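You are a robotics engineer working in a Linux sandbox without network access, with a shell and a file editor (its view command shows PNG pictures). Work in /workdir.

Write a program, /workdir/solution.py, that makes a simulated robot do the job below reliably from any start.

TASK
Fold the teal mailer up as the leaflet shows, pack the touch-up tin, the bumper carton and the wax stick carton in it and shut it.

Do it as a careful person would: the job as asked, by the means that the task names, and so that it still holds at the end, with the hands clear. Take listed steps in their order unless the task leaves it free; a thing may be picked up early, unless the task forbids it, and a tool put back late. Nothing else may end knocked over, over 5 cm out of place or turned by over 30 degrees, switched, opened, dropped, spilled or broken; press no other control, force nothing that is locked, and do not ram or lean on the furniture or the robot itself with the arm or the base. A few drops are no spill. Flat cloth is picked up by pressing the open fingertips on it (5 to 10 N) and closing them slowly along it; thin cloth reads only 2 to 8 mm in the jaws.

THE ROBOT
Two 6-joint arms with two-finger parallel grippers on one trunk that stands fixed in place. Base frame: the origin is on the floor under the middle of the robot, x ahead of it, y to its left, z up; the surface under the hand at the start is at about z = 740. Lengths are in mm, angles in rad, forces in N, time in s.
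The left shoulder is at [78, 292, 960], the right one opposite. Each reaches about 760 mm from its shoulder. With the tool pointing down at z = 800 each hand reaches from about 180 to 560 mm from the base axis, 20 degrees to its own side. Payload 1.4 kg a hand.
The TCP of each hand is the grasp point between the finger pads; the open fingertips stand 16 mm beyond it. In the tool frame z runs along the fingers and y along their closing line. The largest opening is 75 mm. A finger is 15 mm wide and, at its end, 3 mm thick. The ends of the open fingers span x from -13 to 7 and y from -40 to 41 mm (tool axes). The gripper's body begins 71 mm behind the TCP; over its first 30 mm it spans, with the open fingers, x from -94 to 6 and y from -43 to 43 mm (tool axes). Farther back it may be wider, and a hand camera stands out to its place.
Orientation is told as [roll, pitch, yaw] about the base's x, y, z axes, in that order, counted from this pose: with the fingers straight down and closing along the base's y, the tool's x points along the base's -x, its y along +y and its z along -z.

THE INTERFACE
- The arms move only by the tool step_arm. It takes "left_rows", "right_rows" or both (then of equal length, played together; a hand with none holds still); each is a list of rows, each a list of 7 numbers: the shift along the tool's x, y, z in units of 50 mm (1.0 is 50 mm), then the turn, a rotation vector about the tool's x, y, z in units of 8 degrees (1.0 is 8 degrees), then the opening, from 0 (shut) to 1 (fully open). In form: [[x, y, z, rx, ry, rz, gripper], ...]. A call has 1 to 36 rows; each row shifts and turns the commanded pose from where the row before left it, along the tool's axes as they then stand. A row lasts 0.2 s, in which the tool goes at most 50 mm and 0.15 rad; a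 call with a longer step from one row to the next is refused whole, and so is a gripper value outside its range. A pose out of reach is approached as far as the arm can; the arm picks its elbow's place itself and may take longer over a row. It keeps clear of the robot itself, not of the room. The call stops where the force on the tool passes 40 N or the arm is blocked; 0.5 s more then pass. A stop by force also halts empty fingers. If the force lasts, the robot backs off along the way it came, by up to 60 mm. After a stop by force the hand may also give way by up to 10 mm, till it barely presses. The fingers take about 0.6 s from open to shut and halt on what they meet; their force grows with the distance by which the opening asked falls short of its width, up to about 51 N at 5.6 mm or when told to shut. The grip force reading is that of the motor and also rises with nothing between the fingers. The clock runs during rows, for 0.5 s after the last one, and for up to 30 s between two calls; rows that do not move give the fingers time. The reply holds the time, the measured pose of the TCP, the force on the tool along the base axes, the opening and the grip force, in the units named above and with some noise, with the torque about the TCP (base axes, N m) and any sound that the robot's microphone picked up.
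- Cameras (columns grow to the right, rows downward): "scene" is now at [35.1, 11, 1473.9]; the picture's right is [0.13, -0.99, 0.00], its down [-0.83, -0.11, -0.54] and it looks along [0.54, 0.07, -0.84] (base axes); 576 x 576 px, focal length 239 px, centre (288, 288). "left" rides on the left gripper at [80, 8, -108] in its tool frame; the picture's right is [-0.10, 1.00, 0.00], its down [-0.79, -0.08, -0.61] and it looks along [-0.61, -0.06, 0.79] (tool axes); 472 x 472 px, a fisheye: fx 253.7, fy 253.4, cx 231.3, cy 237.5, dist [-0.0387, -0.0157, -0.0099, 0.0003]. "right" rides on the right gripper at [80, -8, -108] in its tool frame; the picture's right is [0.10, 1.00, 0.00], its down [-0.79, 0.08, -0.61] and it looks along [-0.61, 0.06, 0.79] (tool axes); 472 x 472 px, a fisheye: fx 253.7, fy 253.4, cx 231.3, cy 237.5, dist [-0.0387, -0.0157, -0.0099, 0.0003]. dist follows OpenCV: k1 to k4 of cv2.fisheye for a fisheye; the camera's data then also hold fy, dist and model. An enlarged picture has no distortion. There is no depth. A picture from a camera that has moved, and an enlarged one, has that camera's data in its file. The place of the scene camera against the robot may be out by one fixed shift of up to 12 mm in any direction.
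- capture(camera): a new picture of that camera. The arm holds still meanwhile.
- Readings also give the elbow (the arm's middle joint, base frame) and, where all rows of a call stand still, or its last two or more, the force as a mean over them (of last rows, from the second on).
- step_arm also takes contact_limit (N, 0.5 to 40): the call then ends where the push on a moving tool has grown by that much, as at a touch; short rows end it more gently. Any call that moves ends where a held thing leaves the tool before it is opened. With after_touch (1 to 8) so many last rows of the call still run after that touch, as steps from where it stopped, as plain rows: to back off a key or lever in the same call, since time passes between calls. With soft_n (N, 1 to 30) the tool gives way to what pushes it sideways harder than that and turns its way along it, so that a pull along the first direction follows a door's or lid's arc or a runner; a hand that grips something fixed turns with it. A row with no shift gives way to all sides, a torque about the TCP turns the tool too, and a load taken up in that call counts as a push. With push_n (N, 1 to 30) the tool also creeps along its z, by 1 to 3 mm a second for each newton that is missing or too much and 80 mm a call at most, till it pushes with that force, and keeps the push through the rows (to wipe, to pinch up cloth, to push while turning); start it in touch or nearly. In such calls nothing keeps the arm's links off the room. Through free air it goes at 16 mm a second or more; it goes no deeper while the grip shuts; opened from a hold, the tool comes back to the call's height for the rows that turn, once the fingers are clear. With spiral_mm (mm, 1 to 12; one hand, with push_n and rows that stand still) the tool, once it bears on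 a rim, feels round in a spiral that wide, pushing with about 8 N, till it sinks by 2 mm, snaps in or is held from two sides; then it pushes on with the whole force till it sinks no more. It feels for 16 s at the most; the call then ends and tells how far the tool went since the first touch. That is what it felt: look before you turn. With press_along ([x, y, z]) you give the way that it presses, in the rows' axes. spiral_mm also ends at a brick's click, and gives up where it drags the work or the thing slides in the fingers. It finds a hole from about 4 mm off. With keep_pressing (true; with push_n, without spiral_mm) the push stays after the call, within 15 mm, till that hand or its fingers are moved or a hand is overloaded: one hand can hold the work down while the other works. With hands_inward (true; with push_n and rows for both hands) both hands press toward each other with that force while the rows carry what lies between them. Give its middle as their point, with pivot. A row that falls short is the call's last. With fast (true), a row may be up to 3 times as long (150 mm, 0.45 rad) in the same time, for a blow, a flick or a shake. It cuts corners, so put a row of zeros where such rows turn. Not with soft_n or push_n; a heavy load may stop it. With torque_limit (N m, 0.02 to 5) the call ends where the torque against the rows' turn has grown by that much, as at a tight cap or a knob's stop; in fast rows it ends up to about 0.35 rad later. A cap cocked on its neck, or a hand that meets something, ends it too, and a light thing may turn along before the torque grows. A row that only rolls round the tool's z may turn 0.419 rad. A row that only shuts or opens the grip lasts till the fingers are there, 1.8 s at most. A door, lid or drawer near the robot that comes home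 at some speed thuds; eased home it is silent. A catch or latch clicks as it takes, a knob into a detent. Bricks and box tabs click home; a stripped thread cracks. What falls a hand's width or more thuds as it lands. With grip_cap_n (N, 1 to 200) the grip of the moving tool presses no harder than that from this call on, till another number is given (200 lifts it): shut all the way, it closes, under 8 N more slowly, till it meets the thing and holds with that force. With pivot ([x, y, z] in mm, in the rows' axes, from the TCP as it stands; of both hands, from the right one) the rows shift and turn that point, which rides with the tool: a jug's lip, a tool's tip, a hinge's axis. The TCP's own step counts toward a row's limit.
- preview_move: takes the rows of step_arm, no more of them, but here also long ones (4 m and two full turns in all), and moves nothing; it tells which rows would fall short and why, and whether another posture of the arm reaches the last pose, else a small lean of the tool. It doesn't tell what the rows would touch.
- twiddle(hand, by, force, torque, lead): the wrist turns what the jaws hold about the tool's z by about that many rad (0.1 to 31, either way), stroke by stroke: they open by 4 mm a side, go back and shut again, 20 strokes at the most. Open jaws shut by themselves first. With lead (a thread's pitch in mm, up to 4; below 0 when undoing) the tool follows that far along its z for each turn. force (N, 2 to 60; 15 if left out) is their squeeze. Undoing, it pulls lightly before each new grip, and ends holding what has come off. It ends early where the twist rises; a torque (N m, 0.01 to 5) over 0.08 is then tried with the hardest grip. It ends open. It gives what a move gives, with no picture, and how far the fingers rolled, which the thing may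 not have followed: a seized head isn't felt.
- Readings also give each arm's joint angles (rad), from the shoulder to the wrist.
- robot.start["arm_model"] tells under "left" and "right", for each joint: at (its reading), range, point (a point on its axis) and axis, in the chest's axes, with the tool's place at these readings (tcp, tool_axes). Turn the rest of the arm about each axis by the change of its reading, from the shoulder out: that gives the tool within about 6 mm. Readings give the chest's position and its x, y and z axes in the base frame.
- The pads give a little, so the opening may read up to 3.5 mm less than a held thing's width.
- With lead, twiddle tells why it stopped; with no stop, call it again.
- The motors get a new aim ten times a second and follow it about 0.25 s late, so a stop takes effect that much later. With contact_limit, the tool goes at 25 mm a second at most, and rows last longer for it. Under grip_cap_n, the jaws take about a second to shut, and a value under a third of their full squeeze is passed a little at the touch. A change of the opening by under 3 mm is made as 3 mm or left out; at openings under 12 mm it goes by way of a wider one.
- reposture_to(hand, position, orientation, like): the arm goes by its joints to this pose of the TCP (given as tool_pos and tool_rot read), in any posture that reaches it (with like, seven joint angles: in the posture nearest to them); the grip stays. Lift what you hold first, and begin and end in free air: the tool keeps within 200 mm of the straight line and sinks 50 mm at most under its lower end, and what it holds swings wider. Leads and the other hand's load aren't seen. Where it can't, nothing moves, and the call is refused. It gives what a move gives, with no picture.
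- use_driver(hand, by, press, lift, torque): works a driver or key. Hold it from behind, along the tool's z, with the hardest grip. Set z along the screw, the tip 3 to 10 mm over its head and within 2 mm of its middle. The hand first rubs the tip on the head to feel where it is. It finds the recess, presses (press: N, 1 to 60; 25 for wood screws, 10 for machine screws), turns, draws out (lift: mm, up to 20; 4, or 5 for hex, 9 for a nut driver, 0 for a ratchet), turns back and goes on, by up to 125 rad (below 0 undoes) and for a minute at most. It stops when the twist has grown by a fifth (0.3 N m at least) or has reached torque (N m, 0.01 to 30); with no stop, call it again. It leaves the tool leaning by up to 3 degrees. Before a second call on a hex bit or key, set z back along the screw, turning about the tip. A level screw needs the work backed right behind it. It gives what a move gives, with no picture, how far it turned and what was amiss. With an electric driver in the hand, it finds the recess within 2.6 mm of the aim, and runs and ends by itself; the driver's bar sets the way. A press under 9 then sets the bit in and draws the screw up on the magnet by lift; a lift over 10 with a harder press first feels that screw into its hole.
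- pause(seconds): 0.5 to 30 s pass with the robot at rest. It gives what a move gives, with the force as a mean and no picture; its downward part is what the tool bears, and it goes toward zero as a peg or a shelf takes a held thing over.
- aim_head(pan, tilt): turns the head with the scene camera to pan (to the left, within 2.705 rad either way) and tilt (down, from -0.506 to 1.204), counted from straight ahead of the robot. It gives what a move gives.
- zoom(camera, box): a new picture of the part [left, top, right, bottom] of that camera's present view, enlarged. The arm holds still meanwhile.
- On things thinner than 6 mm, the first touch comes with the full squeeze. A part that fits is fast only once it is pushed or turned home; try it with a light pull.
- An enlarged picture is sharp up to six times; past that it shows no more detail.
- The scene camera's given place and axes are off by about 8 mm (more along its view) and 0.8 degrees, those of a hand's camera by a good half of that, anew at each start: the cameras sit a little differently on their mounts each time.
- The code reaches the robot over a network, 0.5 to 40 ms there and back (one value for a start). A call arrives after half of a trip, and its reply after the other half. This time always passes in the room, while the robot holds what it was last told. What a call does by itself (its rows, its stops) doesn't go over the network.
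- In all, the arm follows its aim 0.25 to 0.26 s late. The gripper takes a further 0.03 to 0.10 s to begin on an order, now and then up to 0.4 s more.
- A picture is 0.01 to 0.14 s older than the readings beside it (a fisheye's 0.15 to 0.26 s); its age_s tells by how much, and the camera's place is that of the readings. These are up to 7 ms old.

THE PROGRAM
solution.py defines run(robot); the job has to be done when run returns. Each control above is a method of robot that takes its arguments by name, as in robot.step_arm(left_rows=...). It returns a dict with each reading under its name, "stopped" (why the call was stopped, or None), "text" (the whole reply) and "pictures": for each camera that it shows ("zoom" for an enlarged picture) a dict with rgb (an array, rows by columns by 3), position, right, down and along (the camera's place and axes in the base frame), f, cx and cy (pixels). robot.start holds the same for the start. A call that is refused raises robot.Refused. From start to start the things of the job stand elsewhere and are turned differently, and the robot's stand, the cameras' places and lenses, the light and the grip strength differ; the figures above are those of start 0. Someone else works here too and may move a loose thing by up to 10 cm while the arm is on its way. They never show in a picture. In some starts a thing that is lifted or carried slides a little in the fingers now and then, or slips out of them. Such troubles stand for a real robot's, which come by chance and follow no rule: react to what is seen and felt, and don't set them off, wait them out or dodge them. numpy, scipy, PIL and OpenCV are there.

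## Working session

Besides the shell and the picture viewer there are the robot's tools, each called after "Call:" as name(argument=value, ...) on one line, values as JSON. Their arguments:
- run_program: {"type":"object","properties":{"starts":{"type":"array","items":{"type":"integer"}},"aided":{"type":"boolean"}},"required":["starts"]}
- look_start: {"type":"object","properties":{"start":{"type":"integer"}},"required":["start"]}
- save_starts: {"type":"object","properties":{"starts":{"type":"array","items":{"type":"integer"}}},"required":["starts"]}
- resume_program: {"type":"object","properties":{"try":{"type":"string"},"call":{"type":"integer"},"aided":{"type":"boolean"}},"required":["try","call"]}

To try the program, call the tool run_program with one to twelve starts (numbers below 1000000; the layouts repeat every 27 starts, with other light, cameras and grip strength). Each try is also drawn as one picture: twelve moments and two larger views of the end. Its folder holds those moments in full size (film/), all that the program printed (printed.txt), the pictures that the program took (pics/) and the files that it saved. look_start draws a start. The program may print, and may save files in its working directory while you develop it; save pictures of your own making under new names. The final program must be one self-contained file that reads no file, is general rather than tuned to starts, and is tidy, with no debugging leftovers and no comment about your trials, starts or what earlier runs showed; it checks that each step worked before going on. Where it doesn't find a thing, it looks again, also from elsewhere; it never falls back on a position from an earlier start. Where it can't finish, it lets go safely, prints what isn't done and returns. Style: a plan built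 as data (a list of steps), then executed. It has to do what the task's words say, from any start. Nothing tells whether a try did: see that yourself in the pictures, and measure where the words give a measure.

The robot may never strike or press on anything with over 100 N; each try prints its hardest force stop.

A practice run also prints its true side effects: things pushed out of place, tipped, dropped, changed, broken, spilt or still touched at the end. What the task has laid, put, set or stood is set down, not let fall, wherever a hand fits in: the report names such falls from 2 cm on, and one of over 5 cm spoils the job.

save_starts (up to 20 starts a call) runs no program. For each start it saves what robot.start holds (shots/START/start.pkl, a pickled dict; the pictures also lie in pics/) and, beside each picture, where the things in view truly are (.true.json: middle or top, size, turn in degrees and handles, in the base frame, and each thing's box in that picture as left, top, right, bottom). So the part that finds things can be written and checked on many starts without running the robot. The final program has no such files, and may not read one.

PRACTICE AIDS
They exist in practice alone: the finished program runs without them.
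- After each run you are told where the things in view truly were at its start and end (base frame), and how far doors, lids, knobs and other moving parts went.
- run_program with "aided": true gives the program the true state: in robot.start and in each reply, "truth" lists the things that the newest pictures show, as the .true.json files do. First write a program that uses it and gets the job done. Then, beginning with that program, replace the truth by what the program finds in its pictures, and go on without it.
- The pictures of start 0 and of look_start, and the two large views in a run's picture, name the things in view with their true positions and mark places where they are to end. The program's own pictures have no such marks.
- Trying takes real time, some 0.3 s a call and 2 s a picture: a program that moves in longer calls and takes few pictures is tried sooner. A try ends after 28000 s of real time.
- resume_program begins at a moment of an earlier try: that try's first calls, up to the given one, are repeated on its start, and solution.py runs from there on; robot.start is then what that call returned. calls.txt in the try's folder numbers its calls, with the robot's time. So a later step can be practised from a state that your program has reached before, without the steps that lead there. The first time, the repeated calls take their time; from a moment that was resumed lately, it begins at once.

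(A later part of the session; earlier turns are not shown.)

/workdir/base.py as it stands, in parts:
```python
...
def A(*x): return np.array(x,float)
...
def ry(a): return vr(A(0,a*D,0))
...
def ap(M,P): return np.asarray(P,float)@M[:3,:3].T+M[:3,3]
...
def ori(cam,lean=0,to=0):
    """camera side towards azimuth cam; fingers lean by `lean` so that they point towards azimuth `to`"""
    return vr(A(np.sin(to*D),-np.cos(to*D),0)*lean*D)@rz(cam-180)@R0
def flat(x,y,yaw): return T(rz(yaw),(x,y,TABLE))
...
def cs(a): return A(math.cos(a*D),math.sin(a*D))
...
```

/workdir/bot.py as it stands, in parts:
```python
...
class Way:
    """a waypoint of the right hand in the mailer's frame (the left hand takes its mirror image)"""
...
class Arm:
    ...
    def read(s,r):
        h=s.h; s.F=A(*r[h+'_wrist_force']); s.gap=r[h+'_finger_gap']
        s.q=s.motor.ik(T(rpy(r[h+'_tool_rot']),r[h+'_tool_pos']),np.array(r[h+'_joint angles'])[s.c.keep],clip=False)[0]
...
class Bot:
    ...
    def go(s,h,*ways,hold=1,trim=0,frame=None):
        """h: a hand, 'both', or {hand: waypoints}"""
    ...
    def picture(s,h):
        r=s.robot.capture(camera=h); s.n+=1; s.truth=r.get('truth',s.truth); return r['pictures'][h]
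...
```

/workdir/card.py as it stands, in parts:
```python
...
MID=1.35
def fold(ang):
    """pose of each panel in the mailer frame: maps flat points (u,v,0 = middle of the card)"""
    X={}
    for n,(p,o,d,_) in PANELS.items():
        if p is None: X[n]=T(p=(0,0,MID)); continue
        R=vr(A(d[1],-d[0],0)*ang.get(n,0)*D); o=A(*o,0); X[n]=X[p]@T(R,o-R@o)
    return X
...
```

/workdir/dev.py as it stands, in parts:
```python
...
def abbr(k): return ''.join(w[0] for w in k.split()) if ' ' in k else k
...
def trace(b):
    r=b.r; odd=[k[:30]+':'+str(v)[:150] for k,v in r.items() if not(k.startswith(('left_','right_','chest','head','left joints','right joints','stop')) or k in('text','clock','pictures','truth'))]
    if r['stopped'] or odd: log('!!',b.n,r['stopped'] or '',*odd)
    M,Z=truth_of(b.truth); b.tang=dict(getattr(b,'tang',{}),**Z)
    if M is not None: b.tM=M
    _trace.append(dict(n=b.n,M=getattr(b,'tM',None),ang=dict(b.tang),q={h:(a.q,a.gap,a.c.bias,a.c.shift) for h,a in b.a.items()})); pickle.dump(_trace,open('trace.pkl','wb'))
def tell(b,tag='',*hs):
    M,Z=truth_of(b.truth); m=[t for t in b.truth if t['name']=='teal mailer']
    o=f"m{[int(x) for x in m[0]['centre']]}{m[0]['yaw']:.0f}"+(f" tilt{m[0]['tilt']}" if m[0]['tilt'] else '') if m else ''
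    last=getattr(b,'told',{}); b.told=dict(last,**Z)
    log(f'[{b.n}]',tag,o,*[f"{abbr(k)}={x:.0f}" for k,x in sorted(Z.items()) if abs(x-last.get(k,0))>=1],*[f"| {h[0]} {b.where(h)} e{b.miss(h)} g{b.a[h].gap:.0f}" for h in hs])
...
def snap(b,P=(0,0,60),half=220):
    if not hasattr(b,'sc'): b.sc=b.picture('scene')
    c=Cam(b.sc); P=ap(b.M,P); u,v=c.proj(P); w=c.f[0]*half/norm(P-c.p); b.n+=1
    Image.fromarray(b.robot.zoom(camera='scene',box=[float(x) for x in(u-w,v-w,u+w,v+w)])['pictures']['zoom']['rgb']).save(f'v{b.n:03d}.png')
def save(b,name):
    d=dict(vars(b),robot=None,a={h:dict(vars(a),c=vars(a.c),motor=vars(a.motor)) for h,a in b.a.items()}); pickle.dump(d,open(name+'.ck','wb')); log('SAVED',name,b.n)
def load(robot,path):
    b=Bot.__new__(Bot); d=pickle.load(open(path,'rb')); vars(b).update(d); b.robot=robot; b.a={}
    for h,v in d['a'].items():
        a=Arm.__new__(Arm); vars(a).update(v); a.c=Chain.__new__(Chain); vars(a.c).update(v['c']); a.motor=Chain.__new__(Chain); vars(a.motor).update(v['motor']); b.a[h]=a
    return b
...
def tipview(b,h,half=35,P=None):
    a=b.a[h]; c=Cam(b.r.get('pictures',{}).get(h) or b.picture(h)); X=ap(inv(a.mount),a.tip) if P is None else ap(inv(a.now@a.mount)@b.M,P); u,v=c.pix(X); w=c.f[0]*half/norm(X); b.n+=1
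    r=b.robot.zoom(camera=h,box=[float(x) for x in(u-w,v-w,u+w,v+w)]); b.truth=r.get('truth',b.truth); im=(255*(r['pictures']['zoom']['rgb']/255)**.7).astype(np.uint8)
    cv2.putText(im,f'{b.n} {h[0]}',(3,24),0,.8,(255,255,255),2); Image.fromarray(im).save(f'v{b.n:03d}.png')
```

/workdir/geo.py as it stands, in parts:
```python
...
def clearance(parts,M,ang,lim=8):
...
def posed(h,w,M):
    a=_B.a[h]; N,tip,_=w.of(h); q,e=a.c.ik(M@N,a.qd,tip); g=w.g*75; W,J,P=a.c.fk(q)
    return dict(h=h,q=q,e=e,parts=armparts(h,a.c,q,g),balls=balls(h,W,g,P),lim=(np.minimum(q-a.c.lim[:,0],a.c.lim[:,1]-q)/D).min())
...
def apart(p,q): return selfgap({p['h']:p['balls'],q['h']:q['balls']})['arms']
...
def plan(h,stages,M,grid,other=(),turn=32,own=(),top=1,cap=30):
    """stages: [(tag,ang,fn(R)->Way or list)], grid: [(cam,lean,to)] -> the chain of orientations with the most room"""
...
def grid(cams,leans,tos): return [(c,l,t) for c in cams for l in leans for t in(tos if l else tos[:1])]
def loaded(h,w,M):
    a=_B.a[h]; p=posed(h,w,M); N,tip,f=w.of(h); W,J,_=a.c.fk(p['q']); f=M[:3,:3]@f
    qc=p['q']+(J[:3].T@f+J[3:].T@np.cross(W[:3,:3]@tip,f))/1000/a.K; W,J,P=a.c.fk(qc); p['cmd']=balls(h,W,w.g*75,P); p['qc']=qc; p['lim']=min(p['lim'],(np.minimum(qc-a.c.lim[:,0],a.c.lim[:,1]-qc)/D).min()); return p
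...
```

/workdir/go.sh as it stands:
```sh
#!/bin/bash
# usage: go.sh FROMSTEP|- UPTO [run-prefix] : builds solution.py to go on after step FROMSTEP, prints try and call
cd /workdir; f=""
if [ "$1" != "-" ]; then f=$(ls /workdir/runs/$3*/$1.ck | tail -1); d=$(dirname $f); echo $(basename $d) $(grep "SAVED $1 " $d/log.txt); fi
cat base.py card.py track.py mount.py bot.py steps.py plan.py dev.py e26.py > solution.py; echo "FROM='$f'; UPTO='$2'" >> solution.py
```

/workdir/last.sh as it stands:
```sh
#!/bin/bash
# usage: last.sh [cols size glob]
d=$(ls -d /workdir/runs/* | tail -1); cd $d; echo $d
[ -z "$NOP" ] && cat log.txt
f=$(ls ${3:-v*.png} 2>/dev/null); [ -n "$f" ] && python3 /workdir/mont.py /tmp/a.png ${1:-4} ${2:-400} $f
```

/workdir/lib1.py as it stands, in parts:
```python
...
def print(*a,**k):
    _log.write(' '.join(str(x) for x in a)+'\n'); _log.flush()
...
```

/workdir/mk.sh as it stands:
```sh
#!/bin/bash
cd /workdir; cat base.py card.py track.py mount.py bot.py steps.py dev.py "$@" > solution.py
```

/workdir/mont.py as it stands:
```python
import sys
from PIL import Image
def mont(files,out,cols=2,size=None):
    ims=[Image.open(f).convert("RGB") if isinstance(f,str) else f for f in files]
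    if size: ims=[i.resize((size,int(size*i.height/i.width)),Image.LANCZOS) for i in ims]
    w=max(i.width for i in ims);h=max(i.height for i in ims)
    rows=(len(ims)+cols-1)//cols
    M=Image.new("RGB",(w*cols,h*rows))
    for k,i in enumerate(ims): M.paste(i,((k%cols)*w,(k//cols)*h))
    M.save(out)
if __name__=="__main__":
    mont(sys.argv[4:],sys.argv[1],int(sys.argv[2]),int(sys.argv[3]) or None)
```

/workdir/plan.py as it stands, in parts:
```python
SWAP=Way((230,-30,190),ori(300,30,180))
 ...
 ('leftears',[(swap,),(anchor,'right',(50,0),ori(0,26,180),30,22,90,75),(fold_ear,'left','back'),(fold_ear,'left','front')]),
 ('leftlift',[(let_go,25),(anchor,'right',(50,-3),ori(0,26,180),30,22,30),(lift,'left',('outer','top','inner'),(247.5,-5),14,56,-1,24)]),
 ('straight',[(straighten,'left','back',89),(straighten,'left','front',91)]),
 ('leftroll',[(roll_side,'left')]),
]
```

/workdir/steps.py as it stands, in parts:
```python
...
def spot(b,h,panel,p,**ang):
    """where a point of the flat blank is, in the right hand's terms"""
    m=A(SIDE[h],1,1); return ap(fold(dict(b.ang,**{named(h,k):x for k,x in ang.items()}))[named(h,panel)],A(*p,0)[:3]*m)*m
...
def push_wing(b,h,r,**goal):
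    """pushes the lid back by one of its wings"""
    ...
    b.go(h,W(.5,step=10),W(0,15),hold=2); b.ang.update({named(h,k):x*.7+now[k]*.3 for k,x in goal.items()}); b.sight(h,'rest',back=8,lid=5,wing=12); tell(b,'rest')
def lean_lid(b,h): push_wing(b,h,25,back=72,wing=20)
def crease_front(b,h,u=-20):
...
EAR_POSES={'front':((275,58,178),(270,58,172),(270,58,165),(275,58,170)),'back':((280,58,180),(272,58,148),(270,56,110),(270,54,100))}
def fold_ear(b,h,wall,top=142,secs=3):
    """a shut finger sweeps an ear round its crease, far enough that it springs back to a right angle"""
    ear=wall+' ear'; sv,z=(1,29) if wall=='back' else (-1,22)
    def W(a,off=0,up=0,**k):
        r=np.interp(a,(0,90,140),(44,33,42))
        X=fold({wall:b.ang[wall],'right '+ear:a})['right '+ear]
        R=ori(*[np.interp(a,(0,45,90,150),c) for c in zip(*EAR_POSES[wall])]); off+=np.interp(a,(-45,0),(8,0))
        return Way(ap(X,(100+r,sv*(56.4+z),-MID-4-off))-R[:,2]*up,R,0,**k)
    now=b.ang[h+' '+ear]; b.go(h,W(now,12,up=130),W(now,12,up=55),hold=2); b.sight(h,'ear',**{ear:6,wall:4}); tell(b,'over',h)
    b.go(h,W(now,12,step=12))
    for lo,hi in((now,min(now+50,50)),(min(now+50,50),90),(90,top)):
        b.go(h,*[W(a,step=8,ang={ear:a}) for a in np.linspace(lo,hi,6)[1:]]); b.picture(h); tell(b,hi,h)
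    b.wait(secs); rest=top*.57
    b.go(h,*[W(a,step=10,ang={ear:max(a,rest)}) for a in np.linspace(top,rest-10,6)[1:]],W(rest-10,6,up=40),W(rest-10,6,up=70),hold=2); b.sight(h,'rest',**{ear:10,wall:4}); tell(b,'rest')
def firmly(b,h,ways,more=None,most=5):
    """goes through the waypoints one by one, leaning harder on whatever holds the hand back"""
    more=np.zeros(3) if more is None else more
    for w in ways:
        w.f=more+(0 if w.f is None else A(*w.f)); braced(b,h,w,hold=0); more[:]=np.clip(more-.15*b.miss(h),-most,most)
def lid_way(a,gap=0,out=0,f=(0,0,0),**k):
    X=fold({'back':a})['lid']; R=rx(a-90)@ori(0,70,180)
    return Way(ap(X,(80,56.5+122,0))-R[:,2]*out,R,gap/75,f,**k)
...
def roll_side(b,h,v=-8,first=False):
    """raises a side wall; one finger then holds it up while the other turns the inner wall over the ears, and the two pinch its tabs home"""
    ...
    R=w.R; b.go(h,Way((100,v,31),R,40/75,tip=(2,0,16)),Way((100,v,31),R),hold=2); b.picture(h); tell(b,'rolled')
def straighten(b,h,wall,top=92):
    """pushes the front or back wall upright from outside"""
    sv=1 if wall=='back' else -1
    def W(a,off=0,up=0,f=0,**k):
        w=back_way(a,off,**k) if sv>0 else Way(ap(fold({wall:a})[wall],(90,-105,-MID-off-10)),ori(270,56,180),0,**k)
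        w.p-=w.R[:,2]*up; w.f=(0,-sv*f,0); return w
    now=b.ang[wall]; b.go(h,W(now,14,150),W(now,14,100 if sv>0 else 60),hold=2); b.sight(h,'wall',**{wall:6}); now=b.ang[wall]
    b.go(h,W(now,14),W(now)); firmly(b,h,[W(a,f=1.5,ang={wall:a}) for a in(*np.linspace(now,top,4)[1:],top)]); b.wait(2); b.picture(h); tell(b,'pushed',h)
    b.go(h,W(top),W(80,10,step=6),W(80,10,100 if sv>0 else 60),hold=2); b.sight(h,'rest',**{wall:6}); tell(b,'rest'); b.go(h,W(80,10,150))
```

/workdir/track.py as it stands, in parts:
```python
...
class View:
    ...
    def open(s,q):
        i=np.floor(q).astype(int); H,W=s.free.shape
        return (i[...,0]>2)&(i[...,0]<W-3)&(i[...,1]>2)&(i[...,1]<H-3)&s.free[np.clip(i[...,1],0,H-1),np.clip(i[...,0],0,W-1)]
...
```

```bash
cd /workdir; cat > d13.py <<'E'
from geo import *
M=flat(408,0,-90)
o=loaded('left',Way((50,0,2),ori(0,26,180),1,(0,0,-22)),M)
for wall,sv,z in(('back',1,29),('front',-1,22)):
    def st(a):
        an={'back':80,'front':84,'right wing':30,'right back ear':92,'right front ear':-42,f'right {wall} ear':a}; r=np.interp(a,(0,90,140),(44,33,42))
        return (a,an,lambda R:Way(ap(fold(an)[f'right {wall} ear'],(100+r,sv*(56.4+z),-MID-4)),R,0))
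    G=grid((255,270,285,300),(45,52,58),range(90,211,15))
    plan('right',[st(a) for a in(90,120,145,165)],M,G,[o],own=(wall+' ear',),top=1,turn=20)
    for a in(142,155,165):
        t,an,f=st(a); R=ori(*[np.interp(a,(0,45,90,150),c) for c in zip(*EAR_POSES[wall])]); p=posed('right',f(R),M); print(a,{k[0]+'/'+abbr(k[1]):round(d) for k,d in clearance(p['parts'],M,an,8).items()},round(apart(p,o)))
E
python3 d13.py
```

```text
90:(270, 58, 105) 16 stalk/rfe; 120:(270, 52, 90) 22 arms; 145:(270, 52, 90) 18 arms; 165:(270, 52, 90) 18 f-0/back;
142 {'f+0/rbe': 2, 'f-0/rbe': 3} 30
155 {'f+0/rbe': 1, 'f-0/rbe': 3} 30
165 {'f+0/rbe': 2, 'f-0/rbe': 3} 33
90:(255, 58, 165) 24 rail/rw; 120:(255, 58, 150) 12 f+1/rfe; 145:(270, 58, 165) 8 f+1/rfe; 165:(255, 45, 165) 2 f-1/rfe;
142 {'f+0/rfe': 1, 'f-0/rfe': 1, 'rail/rw': 6, 'lump/rw': 8} 79
155 {'f+0/rfe': 1, 'f+1/rfe': 7, 'f-0/rfe': 1, 'lump/rw': 7} 74
165 {'f+0/front': 5, 'f+0/rfe': 1, 'f+1/front': 4, 'f+1/rfe': 3, 'f-0/front': 6, 'f-0/rfe': 1, 'f-1/front': 6, 'f-1/rfe': 4} 71
```

```bash
cd /workdir; python3 - <<'E'
s=open('steps.py').read()
s=s.replace("def fold_ear(b,h,wall,top=142,secs=3):","def fold_ear(b,h,wall,top=155,secs=3):")
s=s.replace("    def W(a,off=0,up=0,**k):\n        r=np.interp(a,(0,90,140),(44,33,42))","    def W(a,off=0,up=0,f=0,**k):\n        r=np.interp(a,(0,90,140),(44,33,42))")
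s=s.replace("-R[:,2]*up,R,0,**k)\n    now=b.ang[h+' '+ear]","-R[:,2]*up,R,0,X[:3,2]*f,**k)\n    now=b.ang[h+' '+ear]")
s=s.replace("b.go(h,*[W(a,step=8,ang={ear:a}) for a in np.linspace(lo,hi,6)[1:]]); b.picture(h)","b.go(h,*[W(a,f=1.2*(a>100),step=8,ang={ear:a}) for a in np.linspace(lo,hi,6)[1:]]); b.picture(h)")
i=s.index('def lid_way'); j=s.index('def straighten')
s=s[:i]+'''def roll_side(b,h,v=-8):
    """raises a side wall; one finger then holds it up while the other turns the inner wall over the ears, and the two pinch its tabs home"""
    def state(outer,bend): top=np.interp(bend,(40,55,125,140),(8,15,80,88)); return {'outer':outer,'top':top,'inner':bend-top}
    def point(outer,bend,s,off=0): return ap(fold({'right '+k:x for k,x in state(outer,bend).items()})['right inner'],(179.2+s,v,-MID-off))
    def W(p,lean,gap,f=(0,0),**k): return Way(p,ry(lean)@ori(270,30,90),gap/75,(-f[0],0,-f[1]),(2,gap/2,16),**k)
    def rising(outer,s,gap,bend=40): return W(point(outer,bend,s,1),57,gap,2.5*cs(65-outer)*(1,-1),step=8,ang=state(outer,bend))
    def turning(bend):
        p=point(90,bend,np.interp(bend,(55,125,170),(16,19,36))); d=p-A(104.8,v,np.interp(bend,(55,125,180),(60,54,34)))
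        f=np.interp(bend,(55,90,125,150,180),(4,2.5,2,3,3)),np.interp(bend,(55,90,125,150,180),(3,5.5,5,3,2))
        return W(p,math.atan2(d[2],-d[0])/D,norm(d)+np.interp(bend,(95,115),(3,0)),f,step=8,ang=state(90,bend))
    e=spot(b,h,'inner',(247.5,v)); more=np.zeros(3)
    b.go(h,W((290,v,90),57,0),W((270,v,20),57,0),W((e[0]+14,v,6),57,0,step=10),W((max(e[0]-e[2],200),v,6),57,0,step=6),W(point(0,50,30,1),57,0,step=5),W(point(0,50,13,1),57,0,step=5)); tell(b,'under',h)
    for name,path in(('up',[rising(*x) for x in((8,13,0),(20,13,0),(35,13,0),(50,13,0))]),('upright',[rising(*x) for x in((63,13,6),(74,14,16),(83,15,26,48))]+[turning(55)])):
        firmly(b,h,path,more); b.picture(h); tell(b,f'{name} {more}',h)
    for a in range(70,181,11): w=turning(a); firmly(b,h,[w],more); b.picture(h); tell(b,a,h)
    w.g=5/75; b.go(h,w,hold=6); b.picture(h); tell(b,'pinch',h); snap(b,(0,0,50),200); save(b,'pinch')
    R=w.R; b.go(h,Way((100,v,31),R,40/75,tip=(2,0,16)),Way((100,v,31),R),hold=2); b.picture(h); tell(b,'rolled')
'''+s[j:]
open('steps.py','w').write(s)
s=open('plan.py').read()
s=s.replace("(anchor,'right',(50,-3),ori(0,26,180),30,22,30)","(anchor,'right',(60,-18),ori(0,17,172),0,22,40)")
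s=s.replace("(straighten,'left','front',91)","(straighten,'left','front',90)")
open('plan.py','w').write(s)
s=open('dev.py').read()
s=s.replace("k[:30]+':'+str(v)[:150]","k[:110]+':'+str(v)[:150]")
open('dev.py','w').write(s)
E
./go.sh front leftroll 070
```

```text
070_start0 SAVED front 168
```

Call:
resume_program(try="070_start0", call=168, aided=true)

```text
start 0: the program ran to its end; ended at 495 s after 147 calls; force stops 0; side effects: kit box is still touched; kit box left inner is still touched; picture: runs/073_start0/film.png
truly, at the start (base frame, mm): teal mailer middle [440.0, 57.0, 741.0], turned -71.0 degrees; touch-up tin middle [645.0, 437.0, 751.0], turned 155.0 degrees; teal mailer inside top [444.0, 58.0, 743.0], turned -71.0 degrees; bumper carton middle [640.0, -152.0, 750.0], turned 142.0 degrees; wax stick carton middle [466.0, -243.0, 749.0], turned 179.0 degrees; teal mailer right front ear middle [397.0, -91.0, 741.0], turned to -0.0 degrees (shut 90.0, open 0.0); teal mailer front wall middle [355.0, 26.0, 741.0], turned to 0.0 degrees (shut 90.0, open 0.0); teal mailer left front ear middle [314.0, 145.0, 741.0], turned to -0.0 degrees (shut 90.0, open 0.0); teal mailer right outer wall middle [486.0, -74.0, 741.0], turned to -0.0 degrees (shut 90.0, open 0.0); teal mailer right wall top middle [498.0, -109.0, 741.0], turned to 0.0 degrees (shut 90.0, open 0.0); teal mailer left wall top middle [382.0, 222.0, 741.0], turned to 0.0 degrees (shut 90.0, open 0.0); teal mailer left outer wall middle [394.0, 187.0, 741.0], turned to -0.0 degrees (shut 90.0, open 0.0); teal mailer left inner wall middle [369.0, 258.0, 741.0], turned to 0.0 degrees (shut 90.0, open 0.0); teal mailer right inner wall middle [511.0, -144.0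, 741.0], turned to 0.0 degrees (shut 90.0, open 0.0); teal mailer left back ear middle [483.0, 204.0, 741.0], turned to 0.0 degrees (shut 90.0, open 0.0); teal mailer right back ear middle [566.0, -32.0, 741.0], turned to 0.0 degrees (shut 90.0, open 0.0)
truly, at the end (base frame, mm): teal mailer middle [404.0, -3.0, 741.0], turned -86.0 degrees; touch-up tin middle [645.0, 437.0, 751.0], turned 155.0 degrees; teal mailer inside top [408.0, -2.0, 743.0], turned -86.0 degrees; bumper carton middle [640.0, -152.0, 750.0], turned 142.0 degrees; wax stick carton middle [516.0, -248.0, 749.0], turned 174.0 degrees; teal mailer left front ear middle [366.0, 95.0, 774.0], turned to 89.4 degrees (shut 90.0, open 0.0); teal mailer left outer wall middle [396.0, 101.0, 776.0], turned to 88.3 degrees (shut 90.0, open 0.0); teal mailer left inner wall middle [398.0, 81.0, 782.0], turned to 81.0 degrees (shut 90.0, open 0.0); teal mailer left wall top middle [397.0, 99.0, 812.0], turned to 74.1 degrees (shut 90.0, open 0.0); teal mailer right front ear middle [381.0, -104.0, 774.0], turned to 90.4 degrees (shut 90.0, open 0.0); teal mailer right back ear middle [444.0, -98.0, 776.0], turned to 94.0 degrees (shut 90.0, open 0.0); teal mailer front wall middle [348.0, -7.0, 776.0], turned to 91.0 degrees (shut 90.0, open 0.0); teal mailer right outer wall middle [414.0, -140.0, 742.0], turned to 0.1 degrees (shut 90.0, open 0.0); teal mailer back wall middle [462.0, 1.0, 776.0], turned to 87.4 degrees (shut 90.0, open 0.0); teal mailer left lid wing middle [459.0, 119.0, 865.0], turned to 0.3 degrees (shut 90.0, open 0.0); teal mailer right wall top middle [417.0, -178.0, 742.0], turned to 0.0 degrees (shut 90.0, open 0.0)
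truly, parts that move: teal mailer right front ear turns from 90 (shut) to 0 (open) degrees: -0 at the start, -77.8 to 158.3 on the way, 90.4 at the end; teal mailer front wall turns from 90 (shut) to 0 (open) degrees: 0 at the start, 0 to 162.5 on the way, 91 at the end; teal mailer left front ear turns from 90 (shut) to 0 (open) degrees: -0 at the start, -77.8 to 156.5 on the way, 89.4 at the end; teal mailer right outer wall turns from 90 (shut) to 0 (open) degrees: -0 at the start, -0 to 0.5 on the way, 0.1 at the end; teal mailer right wall top turns from 90 (shut) to 0 (open) degrees: 0 at the start, -0.2 to 0.1 on the way, 0 at the end; teal mailer left wall top turns from 90 (shut) to 0 (open) degrees: 0 at the start, -1.1 to 99.1 on the way, 74.1 at the end; teal mailer left outer wall turns from 90 (shut) to 0 (open) degrees: -0 at the start, -0 to 90.4 on the way, 88.3 at the end; teal mailer left inner wall turns from 90 (shut) to 0 (open) degrees: 0 at the start, 0 to 105.3 on the way, 81 at the end
```

```bash
cd /workdir; ./last.sh 3 400 | grep -v "see\|over" | cut -c1-170
```

```text
/workdir/runs/073_start0
== rightears
[175] held [-0.7  2.2 25.5] m[404, -2, 741]-85 front=85 lbe=-40 | l [52.5 -5.5 -1.8] e[ 2.5 -5.5 -3.8] g74
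UNREACH right 5 [ -0.8  81.2  29.6  76.7  30.9 -16.8]
[180] 6.553871134383435 m[404, -2, 741]-85 rbe=7 | r [143.8  62.3  29. ] e[ 0.3  0.  -0.7] g0
[182] 90 m[404, -2, 741]-85 | r [108.9  27.4  31.3] e[ 3.6 -2.  -4.6] g0
[184] 155 m[404, -2, 741]-85 | r [62.9 41.8 34.7] e[-1.3  2.2  0.8] g0
[187] rest m[404, -2, 741]-85 rbe=94
[192] 7.009459469202703 m[404, -2, 741]-85 rfe=19 | r [145.1 -57.4  25.8] e[1.7 0.8 2.5] g0
[194] 90 m[404, -2, 741]-85 rfe=79 | r [108.6 -28.6  22.6] e[ 3.2 -3.3 -3.3] g0
[196] 155 m[404, -2, 741]-85 rfe=158 | r [ 64.7 -38.5  22.7] e[ 0.5 -2.8 -2.4] g0
[199] rest m[404, -2, 741]-85 rfe=91
SAVED rightears 200
== leftears
[207] held [ 1.5  0.  25.5] m[404, -2, 741]-85 front=83 lid=-3 | r [54.5 -3.5 -0.4] e[ 4.5 -3.5 -2.4] g74
[212] 8.508472477528528 m[404, -2, 741]-85 lbe=12 | l [141.1  62.   30.9] e[-2.2  0.3  1.1] g0
[214] 90 m[404, -2, 741]-85 lbe=84 | l [109.1  29.2  33.6] e[ 3.7 -1.3 -3.1] g0
[216] 155 m[404, -2, 741]-85 back=73 lbe=154 lid=-2 | l [64.  43.8 36.5] e[-0.2  3.1  2.1] g0
[219] rest m[404, -2, 741]-85 lbe=88
[224] 7.3075911348405285 m[404, -2, 741]-85 lfe=22 | l [140.9 -58.8  24.8] e[-2.5  0.   1.6] g0
[226] 90 m[404, -2, 741]-85 lfe=80 | l [106.5 -25.9  24.8] e[ 1.2  0.3 -2.3] g0
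[228] 155 m[404, -2, 741]-85 lfe=156 | l [ 62.5 -37.3  25.8] e[-1.7 -0.8 -0.1] g0
[231] rest m[404, -2, 741]-85 lfe=90
SAVED leftears 231
== leftlift
[236] held [-2.  -1.8 26.8] m[403, -2, 741]-86 | r [ 64.7 -22.8   0.1] e[ 4.7 -4.8 -1.9] g0
[239] bend 1 m[403, -2, 741]-86
[241] in m[403, -2, 741]-86 | l [241.2  -6.    1.4] e[-6.3 -1.   1.1] g75
[244] 19 m[403, -2, 741]-86 li=10 lt=10 | l [238.2  -5.3  25.6] e[-5.4 -0.3  1.4] g75
[246] 38 m[403, -2, 741]-86 li=28 lt=15 | l [224.   -5.7  43.3] e[-8.9 -0.7 -0.6] g68
[248] 56 m[403, -2, 741]-86 li=43 lo=8 lt=16 | l [198.3  -7.1  54.7] e[-18.2  -2.1  -4.6] g56
[252] bend 28 m[403, -2, 741]-86 li=20 lo=-0 lt=4
SAVED leftlift 253
== straight
[262] pushed m[403, -2, 741]-86 back=89 | l [ 77.   64.3 120.8] e[-1.   0.7  0.9] g0
[264] rest m[403, -2, 741]-86
[274] pushed m[404, -2, 741]-86 front=92 | l [ 92.2 -72.9  47.6] e[ 2.2 -5.2 -2.4] g0
[276] rest m[404, -2, 741]-86
SAVED straight 277
== leftroll
[278] under m[404, -2, 741]-86 li=33 lo=6 lt=10 | l [189.   -6.8   9.4] e[-0.2  1.2 -1.9] g0
[283] up [ 1.3 -0.1 -0.7] m[404, -2, 741]-86 li=25 lo=53 lt=8 | l [151.6 -12.   72.1] e[-2.1 -4.  -0.9] g0
[288] upright [ 1.7 -0.2 -0.1] m[404, -2, 741]-86 lbe=90 li=39 lo=90 lt=18 | l [89.3 -8.1 85.5] e[ 0.1 -0.1 -1.7] g35
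[290] 70 m[404, -2, 741]-86 li=41 lt=28 | l [86.4 -7.3 83.3] e[1.5 0.7 0. ] g35
[292] 81 m[404, -2, 741]-86 lt=44 | l [81.9 -7.2 78.8] e[-0.3  0.8 -0.8] g35
[294] 92 m[404, -2, 741]-86 front=91 lt=62 | l [80.6 -7.1 71.5] e[ 0.1  0.9 -3.9] g35
[296] 103 m[404, -3, 741]-86 li=44 lt=68 | l [79.  -7.7 69. ] e[-0.5  0.3 -1.9] g30
[298] 114 m[404, -3, 741]-86 lt=77 | l [79.8 -8.1 64.5] e[ 0.5 -0.1 -1.8] g27
[300] 125 m[404, -3, 741]-86 li=43 lo=89 lt=94 | l [81.6 -8.1 58.2] e[ 1.4 -0.1 -3.4] g24
[302] 136 m[404, -3, 741]-86 li=42 lo=90 lt=98 | l [79.1 -8.3 54.6] e[-0.3 -0.3 -0.3] g24
[304] 147 m[404, -3, 741]-86 li=45 | l [78.6 -7.8 51.6] e[-1.8  0.2  3.4] g24
[306] 158 m[404, -3, 741]-86 li=59 | l [82.8 -6.9 46.3] e[-0.6  1.1  4.5] g20
[308] 169 m[404, -3, 741]-86 li=62 | l [86.6 -6.7 44.6] e[-1.7  1.3  8.9] g20
[310] 180 m[404, -3, 741]-86 lbe=90 li=103 lt=71 | l [94.3 -5.3 46.8] e[-0.8  2.7 12.4] g11
[312] pinch m[404, -3, 741]-86 li=105 | l [94.3 -5.2 46.9] e[-0.7  2.8 12.5] g10
SAVED pinch 313
[315] rolled m[404, -3, 741]-86 li=81 lo=88 lt=74
SAVED leftroll 315
```

```bash
cd /workdir; cat > e27.py <<'E'
def main(robot):
    b=load(robot,'/workdir/runs/073_start0/pinch.ck'); h='left'; R=ori(270,30,90); v=-8
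    def W(z,g,f=None,u=100,**k): return Way((u,v,z),R,g/75,f,(2,0,16),**k)
    b.go(h,W(44,18),W(44,18),hold=3); b.picture(h); tell(b,'open',h)
    b.go(h,W(30,24,u=96,step=6),W(16,30,u=94,step=5),hold=2,trim=1); b.picture(h); tell(b,'down',h)
    for g in(22,16,11,7,0):
        b.go(h,W(16,g,u=min(105-g/2,100)),hold=4); b.picture(h); tell(b,f"{g} F{b.r['left_gripper_force']}",h)
    tipview(b,h,60)
    b.go(h,W(16,16),W(16,30,u=97),hold=4); b.picture(h); tell(b,'open',h); snap(b,(-90,0,30),80)
E
./mk.sh e27.py
```

```text
(no output)
```

Call:
resume_program(try="073_start0", call=313, aided=true)

```text
start 0: the program ran to its end; ended at 510 s after 22 calls; force stops 0; side effects: none; picture: runs/074_start0/film.png
truly, at the start (base frame, mm): teal mailer middle [440.0, 57.0, 741.0], turned -71.0 degrees; touch-up tin middle [645.0, 437.0, 751.0], turned 155.0 degrees; teal mailer inside top [444.0, 58.0, 743.0], turned -71.0 degrees; bumper carton middle [640.0, -152.0, 750.0], turned 142.0 degrees; wax stick carton middle [466.0, -243.0, 749.0], turned 179.0 degrees; teal mailer right front ear middle [397.0, -91.0, 741.0], turned to -0.0 degrees (shut 90.0, open 0.0); teal mailer front wall middle [355.0, 26.0, 741.0], turned to 0.0 degrees (shut 90.0, open 0.0); teal mailer left front ear middle [314.0, 145.0, 741.0], turned to -0.0 degrees (shut 90.0, open 0.0); teal mailer right outer wall middle [486.0, -74.0, 741.0], turned to -0.0 degrees (shut 90.0, open 0.0); teal mailer right wall top middle [498.0, -109.0, 741.0], turned to 0.0 degrees (shut 90.0, open 0.0); teal mailer left wall top middle [382.0, 222.0, 741.0], turned to 0.0 degrees (shut 90.0, open 0.0); teal mailer left outer wall middle [394.0, 187.0, 741.0], turned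 to -0.0 degrees (shut 90.0, open 0.0); teal mailer left inner wall middle [369.0, 258.0, 741.0], turned to 0.0 degrees (shut 90.0, open 0.0); teal mailer right inner wall middle [511.0, -144.0, 741.0], turned to 0.0 degrees (shut 90.0, open 0.0); teal mailer left back ear middle [483.0, 204.0, 741.0], turned to 0.0 degrees (shut 90.0, open 0.0); teal mailer right back ear middle [566.0, -32.0, 741.0], turned to 0.0 degrees (shut 90.0, open 0.0)
truly, at the end (base frame, mm): teal mailer middle [405.0, -4.0, 741.0], turned -86.0 degrees; touch-up tin middle [645.0, 437.0, 751.0], turned 155.0 degrees; teal mailer inside top [409.0, -4.0, 743.0], turned -86.0 degrees; bumper carton middle [640.0, -152.0, 750.0], turned 142.0 degrees; wax stick carton middle [516.0, -248.0, 749.0], turned 174.0 degrees; teal mailer left outer wall middle [397.0, 99.0, 776.0], turned to 89.9 degrees (shut 90.0, open 0.0); teal mailer left front ear middle [367.0, 93.0, 774.0], turned to 89.5 degrees (shut 90.0, open 0.0); teal mailer left inner wall middle [398.0, 92.0, 779.0], turned to 109.4 degrees (shut 90.0, open 0.0); teal mailer right front ear middle [381.0, -106.0, 774.0], turned to 90.3 degrees (shut 90.0, open 0.0); teal mailer left wall top middle [397.0, 96.0, 812.0], turned to 69.4 degrees (shut 90.0, open 0.0); teal mailer left back ear middle [430.0, 98.0, 776.0], turned to 89.5 degrees (shut 90.0, open 0.0); teal mailer right back ear middle [445.0, -100.0, 776.0], turned to 93.8 degrees (shut 90.0, open 0.0); teal mailer front wall middle [349.0, -8.0, 776.0], turned to 91.0 degrees (shut 90.0, open 0.0); teal mailer right outer wall middle [415.0, -142.0, 742.0], turned to 0.1 degrees (shut 90.0, open 0.0); teal mailer back wall middle [463.0, 0.0, 776.0], turned to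 86.9 degrees (shut 90.0, open 0.0); teal mailer right wall top middle [417.0, -180.0, 742.0], turned to -0.0 degrees (shut 90.0, open 0.0)
truly, parts that move: teal mailer right front ear turns from 90 (shut) to 0 (open) degrees: -0 at the start, -65.2 to 158.3 on the way, 90.3 at the end; teal mailer front wall turns from 90 (shut) to 0 (open) degrees: 0 at the start, 0 to 96.7 on the way, 91 at the end; teal mailer left front ear turns from 90 (shut) to 0 (open) degrees: -0 at the start, -57 to 156.5 on the way, 89.5 at the end; teal mailer right outer wall turns from 90 (shut) to 0 (open) degrees: -0 at the start, -0 to 0.3 on the way, 0.1 at the end; teal mailer right wall top turns from 90 (shut) to 0 (open) degrees: 0 at the start, 0 to 0.1 on the way, -0 at the end; teal mailer left wall top turns from 90 (shut) to 0 (open) degrees: 0 at the start, -0.6 to 99.1 on the way, 69.4 at the end; teal mailer left outer wall turns from 90 (shut) to 0 (open) degrees: -0 at the start, -0 to 90.4 on the way, 89.9 at the end; teal mailer left inner wall turns from 90 (shut) to 0 (open) degrees: 0 at the start, 0 to 110.1 on the way, 109.4 at the end
```

```bash
cd /workdir; ./last.sh 2 500 | cut -c1-170
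```

```text
/workdir/runs/074_start0
[315] open m[404, -3, 741]-86 li=89 lo=89 | l [96.7 -5.7 53.3] e[-3.3  2.3  9.3] g18
[318] down m[404, -3, 741]-86 li=87 lt=77 | l [92.6 -7.1 16.1] e[-1.4  0.9  0.1] g31
[320] 22 F0.2 m[404, -3, 741]-86 li=90 lt=79 | l [94.1 -9.6 14.9] e[ 0.1 -1.6 -1.1] g22
!! 321 stopped in row 5 (left hand): the held thing left the tool; the commanded pose is now the measured one
[323] 16 F5.6 m[404, -3, 741]-86 li=102 lt=72 | l [97.9 -7.9 15.4] e[ 0.9  0.1 -0.6] g16
!! 324 stopped in row 2 (left hand): the held thing left the tool; the commanded pose is now the measured one
[326] 11 F0.0 m[405, -4, 741]-86 li=110 lt=69 | l [99.6 -8.  16.4] e[0.1 0.  0.4] g11
[328] 7 F33.8 m[405, -4, 742]-86 | l [99.5 -7.8 16.4] e[-0.5  0.2  0.4] g9
[330] 0 F33.7 m[405, -4, 742]-86 | l [99.6 -7.7 16.4] e[-0.4  0.3  0.4] g9
[334] open m[405, -4, 741]-86 | l [96.8 -9.4 15.9] e[-0.2 -1.4 -0.1] g30
```

View /tmp/a.png

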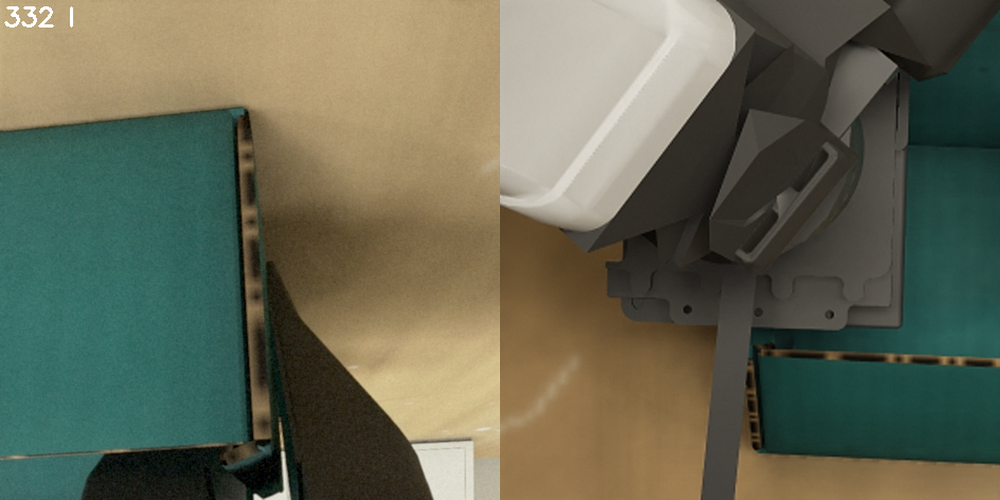

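```bash
cd /workdir
python3 - <<'E'
s=open('dev.py').read()
s=s.replace("    if r['stopped'] or odd:","    odd+=[l[:150] for l in r['text'].split('\\n') if re.search('click|sound|heard|thud|crack',l)]\n    if r['stopped'] or odd:")
open('dev.py','w').write(s)
E
python3 -c "
import pickle; s=pickle.load(open('shots/0/start.pkl','rb')); print([k for k in s]); print(s['text'][:200])"; cat runs/074_start0/printed.txt | head
```

```text
['stopped', 'text', 'clock', 'left_tool_pos', 'left_tool_rot', 'left_wrist_force', 'left_torque', 'left_finger_gap', 'left_gripper_force', 'left_joint angles', 'left_elbow', 'right_tool_pos', 'right_tool_rot', 'right_wrist_force', 'right_torque', 'right_finger_gap', 'right_gripper_force', 'right_joint angles', 'right_elbow', 'chest position', 'chest axes', 'head pan, tilt', 'pictures', 'arm_model']
clock: 0.0
left_tool_pos: [283.2, 180.2, 1000.0]
left_tool_rot: [0.007, -0.003, -0.009]
left_wrist_force: [-0.1, 0.8, -0.3]
left_torque: [0.01, -0.01, -0.04]
left_finger_gap: 75.0
left_gripper_force: 
```

```bash
cd /workdir; python3 - <<'E'
s=open('steps.py').read()
i=s.index('    def turning(bend):'); j=s.index("    e=spot(b,h,'inner'")
s=s[:i]+'''    def turning(bend,s):
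        p=point(90,bend,s); d=p-A(104.8,v,min(np.interp(bend,(55,125),(60,54)),p[2]))
        f=np.interp(bend,(55,90,125,150,180),(4,2.5,2,1,0)),np.interp(bend,(55,90,125,150,180),(3,5.5,5,4,2))
        return W(p,math.atan2(d[2],-d[0])/D,norm(d)+np.interp(bend,(95,115),(3,0)),f,step=8,ang=state(90,bend))
'''+s[j:]
s=s.replace("[turning(55)]","[turning(55,16)]")
i=s.index("    for a in range(70,181,11)"); j=s.index('def straighten')
s=s[:i]+'''    for path in(((70,16),(81,16),(92,17)),((103,17),(114,18),(125,19),(135,22)),((139,33),(140,45),(141,56),(143,56)),((153,56),(163,56),(172,56))):
        firmly(b,h,[turning(*x) for x in path],more); b.picture(h); tell(b,path[-1],h)
    R=ori(270,30,90); b.go(h,Way((100,v,15),R,11/75,step=2),Way((100,v,15),R,0),hold=5); b.picture(h); tell(b,f"pinch {b.r[h+'_gripper_force']}",h)
    b.ang.update({h+' top':70,h+' inner':109,h+' front ear':90,h+' back ear':90,'front':90,'back':88})
    b.go(h,Way((99,v,15),R,26/75),Way((99,v,15),R),Way((99,v-40,100),R),hold=2); b.picture(h); tell(b,'rolled')
'''+s[j:]
s=s.replace("def lean_lid(b,h):","def flatten_wing(b,h): push_wing(b,h,45,wing=-32,lid=-6)\ndef lean_lid(b,h):")
open('steps.py','w').write(s)
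s=open('plan.py').read()
s=s.replace(" ('leftroll',[(roll_side,'left')]),\n",""" ('leftroll',[(roll_side,'left'),(hand,'left',SWAP),(let_go,110),(swap,)]),
 ('flatten',[(anchor,'left',(55,-18),ori(0,17,172),0,22,110),(flatten_wing,'right')]),
 ('rightlift',[(lift,'right',('outer','top','inner'),(247.5,-5),14,54,-1,24)]),
 ('rightroll',[(roll_side,'right'),(hand,'right',SWAP),(let_go,110),(swap,)]),
""")
open('plan.py','w').write(s)
E
./go.sh straight rightroll 073
```

```text
073_start0 SAVED straight 277
```

Call:
resume_program(try="073_start0", call=277, aided=true)

```text
start 0: the program ran to its end; ended at 595 s after 103 calls; force stops 0; side effects: none; picture: runs/075_start0/film.png
truly, at the start (base frame, mm): teal mailer middle [440.0, 57.0, 741.0], turned -71.0 degrees; touch-up tin middle [645.0, 437.0, 751.0], turned 155.0 degrees; teal mailer inside top [444.0, 58.0, 743.0], turned -71.0 degrees; bumper carton middle [640.0, -152.0, 750.0], turned 142.0 degrees; wax stick carton middle [466.0, -243.0, 749.0], turned 179.0 degrees; teal mailer right front ear middle [397.0, -91.0, 741.0], turned to -0.0 degrees (shut 90.0, open 0.0); teal mailer front wall middle [355.0, 26.0, 741.0], turned to 0.0 degrees (shut 90.0, open 0.0); teal mailer left front ear middle [314.0, 145.0, 741.0], turned to -0.0 degrees (shut 90.0, open 0.0); teal mailer right outer wall middle [486.0, -74.0, 741.0], turned to -0.0 degrees (shut 90.0, open 0.0); teal mailer right wall top middle [498.0, -109.0, 741.0], turned to 0.0 degrees (shut 90.0, open 0.0); teal mailer left wall top middle [382.0, 222.0, 741.0], turned to 0.0 degrees (shut 90.0, open 0.0); teal mailer left outer wall middle [394.0, 187.0, 741.0], turned to -0.0 degrees (shut 90.0,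 open 0.0); teal mailer left inner wall middle [369.0, 258.0, 741.0], turned to 0.0 degrees (shut 90.0, open 0.0); teal mailer right inner wall middle [511.0, -144.0, 741.0], turned to 0.0 degrees (shut 90.0, open 0.0); teal mailer left back ear middle [483.0, 204.0, 741.0], turned to 0.0 degrees (shut 90.0, open 0.0); teal mailer right back ear middle [566.0, -32.0, 741.0], turned to 0.0 degrees (shut 90.0, open 0.0)
truly, at the end (base frame, mm): teal mailer middle [402.0, 1.0, 741.0], turned -88.0 degrees; teal mailer inside top [406.0, 1.0, 743.0], turned -88.0 degrees; bumper carton middle [640.0, -152.0, 750.0], turned 142.0 degrees; wax stick carton middle [516.0, -248.0, 749.0], turned 174.0 degrees; teal mailer right lid wing middle [474.0, -114.0, 865.0], turned to -3.1 degrees (shut 90.0, open 0.0); teal mailer right wall top middle [407.0, -144.0, 799.0], turned to 53.2 degrees (shut 90.0, open 0.0); teal mailer left lid wing middle [464.0, 121.0, 865.0], turned to 0.3 degrees (shut 90.0, open 0.0); teal mailer right inner wall middle [406.0, -110.0, 810.0], turned to 61.6 degrees (shut 90.0, open 0.0); teal mailer left wall top middle [398.0, 102.0, 812.0], turned to 69.6 degrees (shut 90.0, open 0.0); teal mailer right outer wall middle [406.0, -124.0, 769.0], turned to 51.5 degrees (shut 90.0, open 0.0); teal mailer right front ear middle [375.0, -100.0, 774.0], turned to 89.3 degrees (shut 90.0, open 0.0); teal mailer right back ear middle [439.0, -98.0, 776.0], turned to 88.7 degrees (shut 90.0, open 0.0); teal mailer left outer wall middle [398.0, 105.0, 776.0], turned to 89.7 degrees (shut 90.0, open 0.0); teal mailer left inner wall middle [398.0, 96.0, 779.0], turned to 106.8 degrees (shut 90.0, open 0.0); teal mailer left back ear middle [432.0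, 103.0, 776.0], turned to 89.5 degrees (shut 90.0, open 0.0); teal mailer tuck flap middle [476.0, 4.0, 950.0], turned to -0.0 degrees (shut 90.0, open 0.0)
truly, parts that move: teal mailer right front ear turns from 90 (shut) to 0 (open) degrees: -0 at the start, -65.2 to 158.3 on the way, 89.3 at the end; teal mailer front wall turns from 90 (shut) to 0 (open) degrees: 0 at the start, 0 to 96.7 on the way, 91 at the end; teal mailer left front ear turns from 90 (shut) to 0 (open) degrees: -0 at the start, -57 to 156.5 on the way, 89.5 at the end; teal mailer right outer wall turns from 90 (shut) to 0 (open) degrees: -0 at the start, -0 to 90.6 on the way, 51.5 at the end; teal mailer right wall top turns from 90 (shut) to 0 (open) degrees: 0 at the start, 0 to 97.2 on the way, 53.2 at the end; teal mailer left wall top turns from 90 (shut) to 0 (open) degrees: 0 at the start, -0.6 to 98.8 on the way, 69.6 at the end; teal mailer left outer wall turns from 90 (shut) to 0 (open) degrees: -0 at the start, -0 to 90.4 on the way, 89.7 at the end; teal mailer left inner wall turns from 90 (shut) to 0 (open) degrees: 0 at the start, 0 to 111 on the way, 106.8 at the end
```

```bash
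cd /workdir; ./last.sh 3 400 | cut -c1-170
```

```text
/workdir/runs/075_start0
== leftroll
[278] under m[404, -2, 741]-86 li=32 lo=6 lt=10 | l [189.9  -6.1  10.1] e[ 0.7  1.9 -1.2] g0
[283] up [ 1.3 -0.2 -0.6] m[404, -2, 741]-86 li=26 lo=53 lt=8 | l [151.6 -11.5  72.2] e[-2.1 -3.5 -0.8] g0
[288] upright [ 1.7  0.1 -0.2] m[404, -2, 741]-86 lbe=90 li=39 lo=90 lt=18 | l [89.4 -8.5 85.4] e[ 0.2 -0.5 -1.8] g35
[292] (92, 17) m[404, -3, 741]-86 li=40 lt=58 | l [81.  -7.4 73. ] e[-0.   0.6 -2.5] g35
[297] (135, 22) m[404, -3, 741]-86 li=43 lt=99 | l [79.8 -7.8 53.1] e[-0.1  0.2 -3. ] g24
[302] (143, 56) m[404, -3, 741]-86 li=48 lo=89 | l [63.6 -5.8 25.7] e[ 2.   2.2 -0.8] g42
!! 304 stopped in row 1 (left hand): the held thing left the tool; the commanded pose is now the measured one
!! 306 stopped in row 1 (left hand): the held thing left the tool; the commanded pose is now the measured one
[308] (172, 56) m[404, -3, 741]-86 li=102 lt=72 | l [ 89.6 -12.5  11.9] e[ 2.3 -4.5 -3.3] g18
[310] pinch 42.0 m[404, -3, 741]-86 li=111 lt=69 | l [101.1 -11.8  12.6] e[ 1.1 -3.8 -2.4] g8
[312] rolled m[404, -3, 741]-86 li=108
SAVED leftroll 315
== flatten
[317] see l anchor 86 0.72 [ 3.7  0.6 -1.5] lid:1/-2
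[319] held [-1.7  2.2 24.4] m[404, -3, 741]-86 | l [ 57.2 -19.8   0. ] e[ 2.2 -1.8 -2. ] g0
[321] see r wing 152 0.68 [-1.6 -0.7  0.7]
[323] pushed m[404, -3, 741]-86 back=82 lid=-4 rw=-16 | r [134.9  85.3 117.7] e[ 1.5 -5.6 -8.7] g0
[325] see r rest 172 0.82 [ 0.2 -0.7 -0.6] rbe:92/94
[325] rest m[404, -3, 741]-86 lid=-2 rw=-3
SAVED flatten 325
== rightlift
[328] see r lift 183 0.86 [-0.7 -0.4  1.2]
[328] bend 1 m[404, -3, 741]-86
[330] in m[404, -3, 741]-86 | r [241.   -9.    0.6] e[-6.5 -4.   0.8] g75
[333] 18 m[404, -3, 741]-86 ri=6 ro=1 rt=6 | r [240.1  -8.5  20.3] e[-3.8 -3.5 -2.9] g75
[335] 36 m[404, -3, 741]-86 ri=17 ro=-0 rt=14 | r [232.5  -8.9  38.4] e[-1.4 -3.9 -4.1] g67
[337] 54 m[404, -3, 741]-86 ri=32 rt=16 | r [221.1  -8.9  52.2] e[ 2.6 -3.9 -5.7] g60
[341] see r lift 235 0.89 [-0.6  2.2  0.1] ri:17/12 rt:0/2
[341] bend 18 m[404, -3, 741]-86 ri=12 rt=2
SAVED rightlift 342
== rightroll
[343] under m[404, -3, 741]-86 ri=23 ro=8 rt=10 | r [192.9  -9.9   7.5] e[ 3.8 -1.9 -3.8] g0
[348] up [ 0.6  0.6 -0.1] m[404, -3, 741]-86 ri=18 ro=53 rt=8 | r [152.4  -9.3  73.5] e[-1.3 -1.3  0.5] g0
[353] upright [-0.1  1.   0.5] m[404, -3, 741]-86 rfe=91 ri=27 ro=90 rt=18 | r [92.5 -8.7 87.1] e[ 3.2 -0.7 -0.1] g34
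[357] (92, 17) m[404, -3, 741]-86 rfe=93 ri=29 rt=65 | r [78.6 -6.7 75.4] e[-2.4  1.3 -0.1] g32
[362] (135, 22) m[404, -3, 741]-86 back=83 rfe=91 ri=53 rt=88 | r [78.5 -7.  56.1] e[-1.4  1.  -0. ] g24
[367] (143, 56) m[404, -3, 741]-86 rbe=90 ri=57 ro=89 rt=91 | r [63.5 -7.7 22.5] e[ 1.9  0.3 -4. ] g43
!! 369 stopped in row 1 (right hand): the held thing left the tool; the commanded pose is now the measured one
[372] (172, 56) m[405, -2, 741]-86 back=86 ri=97 ro=90 rt=74 | r [86.5 -3.5 17.1] e[-0.7  4.5  2. ] g18
!! 373 stopped in row 2 (right hand): the held thing left the tool; the commanded pose is now the measured one
[375] pinch 50.9 m[405, -2, 742]-86 ri=112 rt=68 | r [99.6 -5.8 16. ] e[-0.4  2.2  1. ] g8
[377] rolled m[402, 1, 741]-88 ri=62 ro=52 rt=53
SAVED rightroll 380
```

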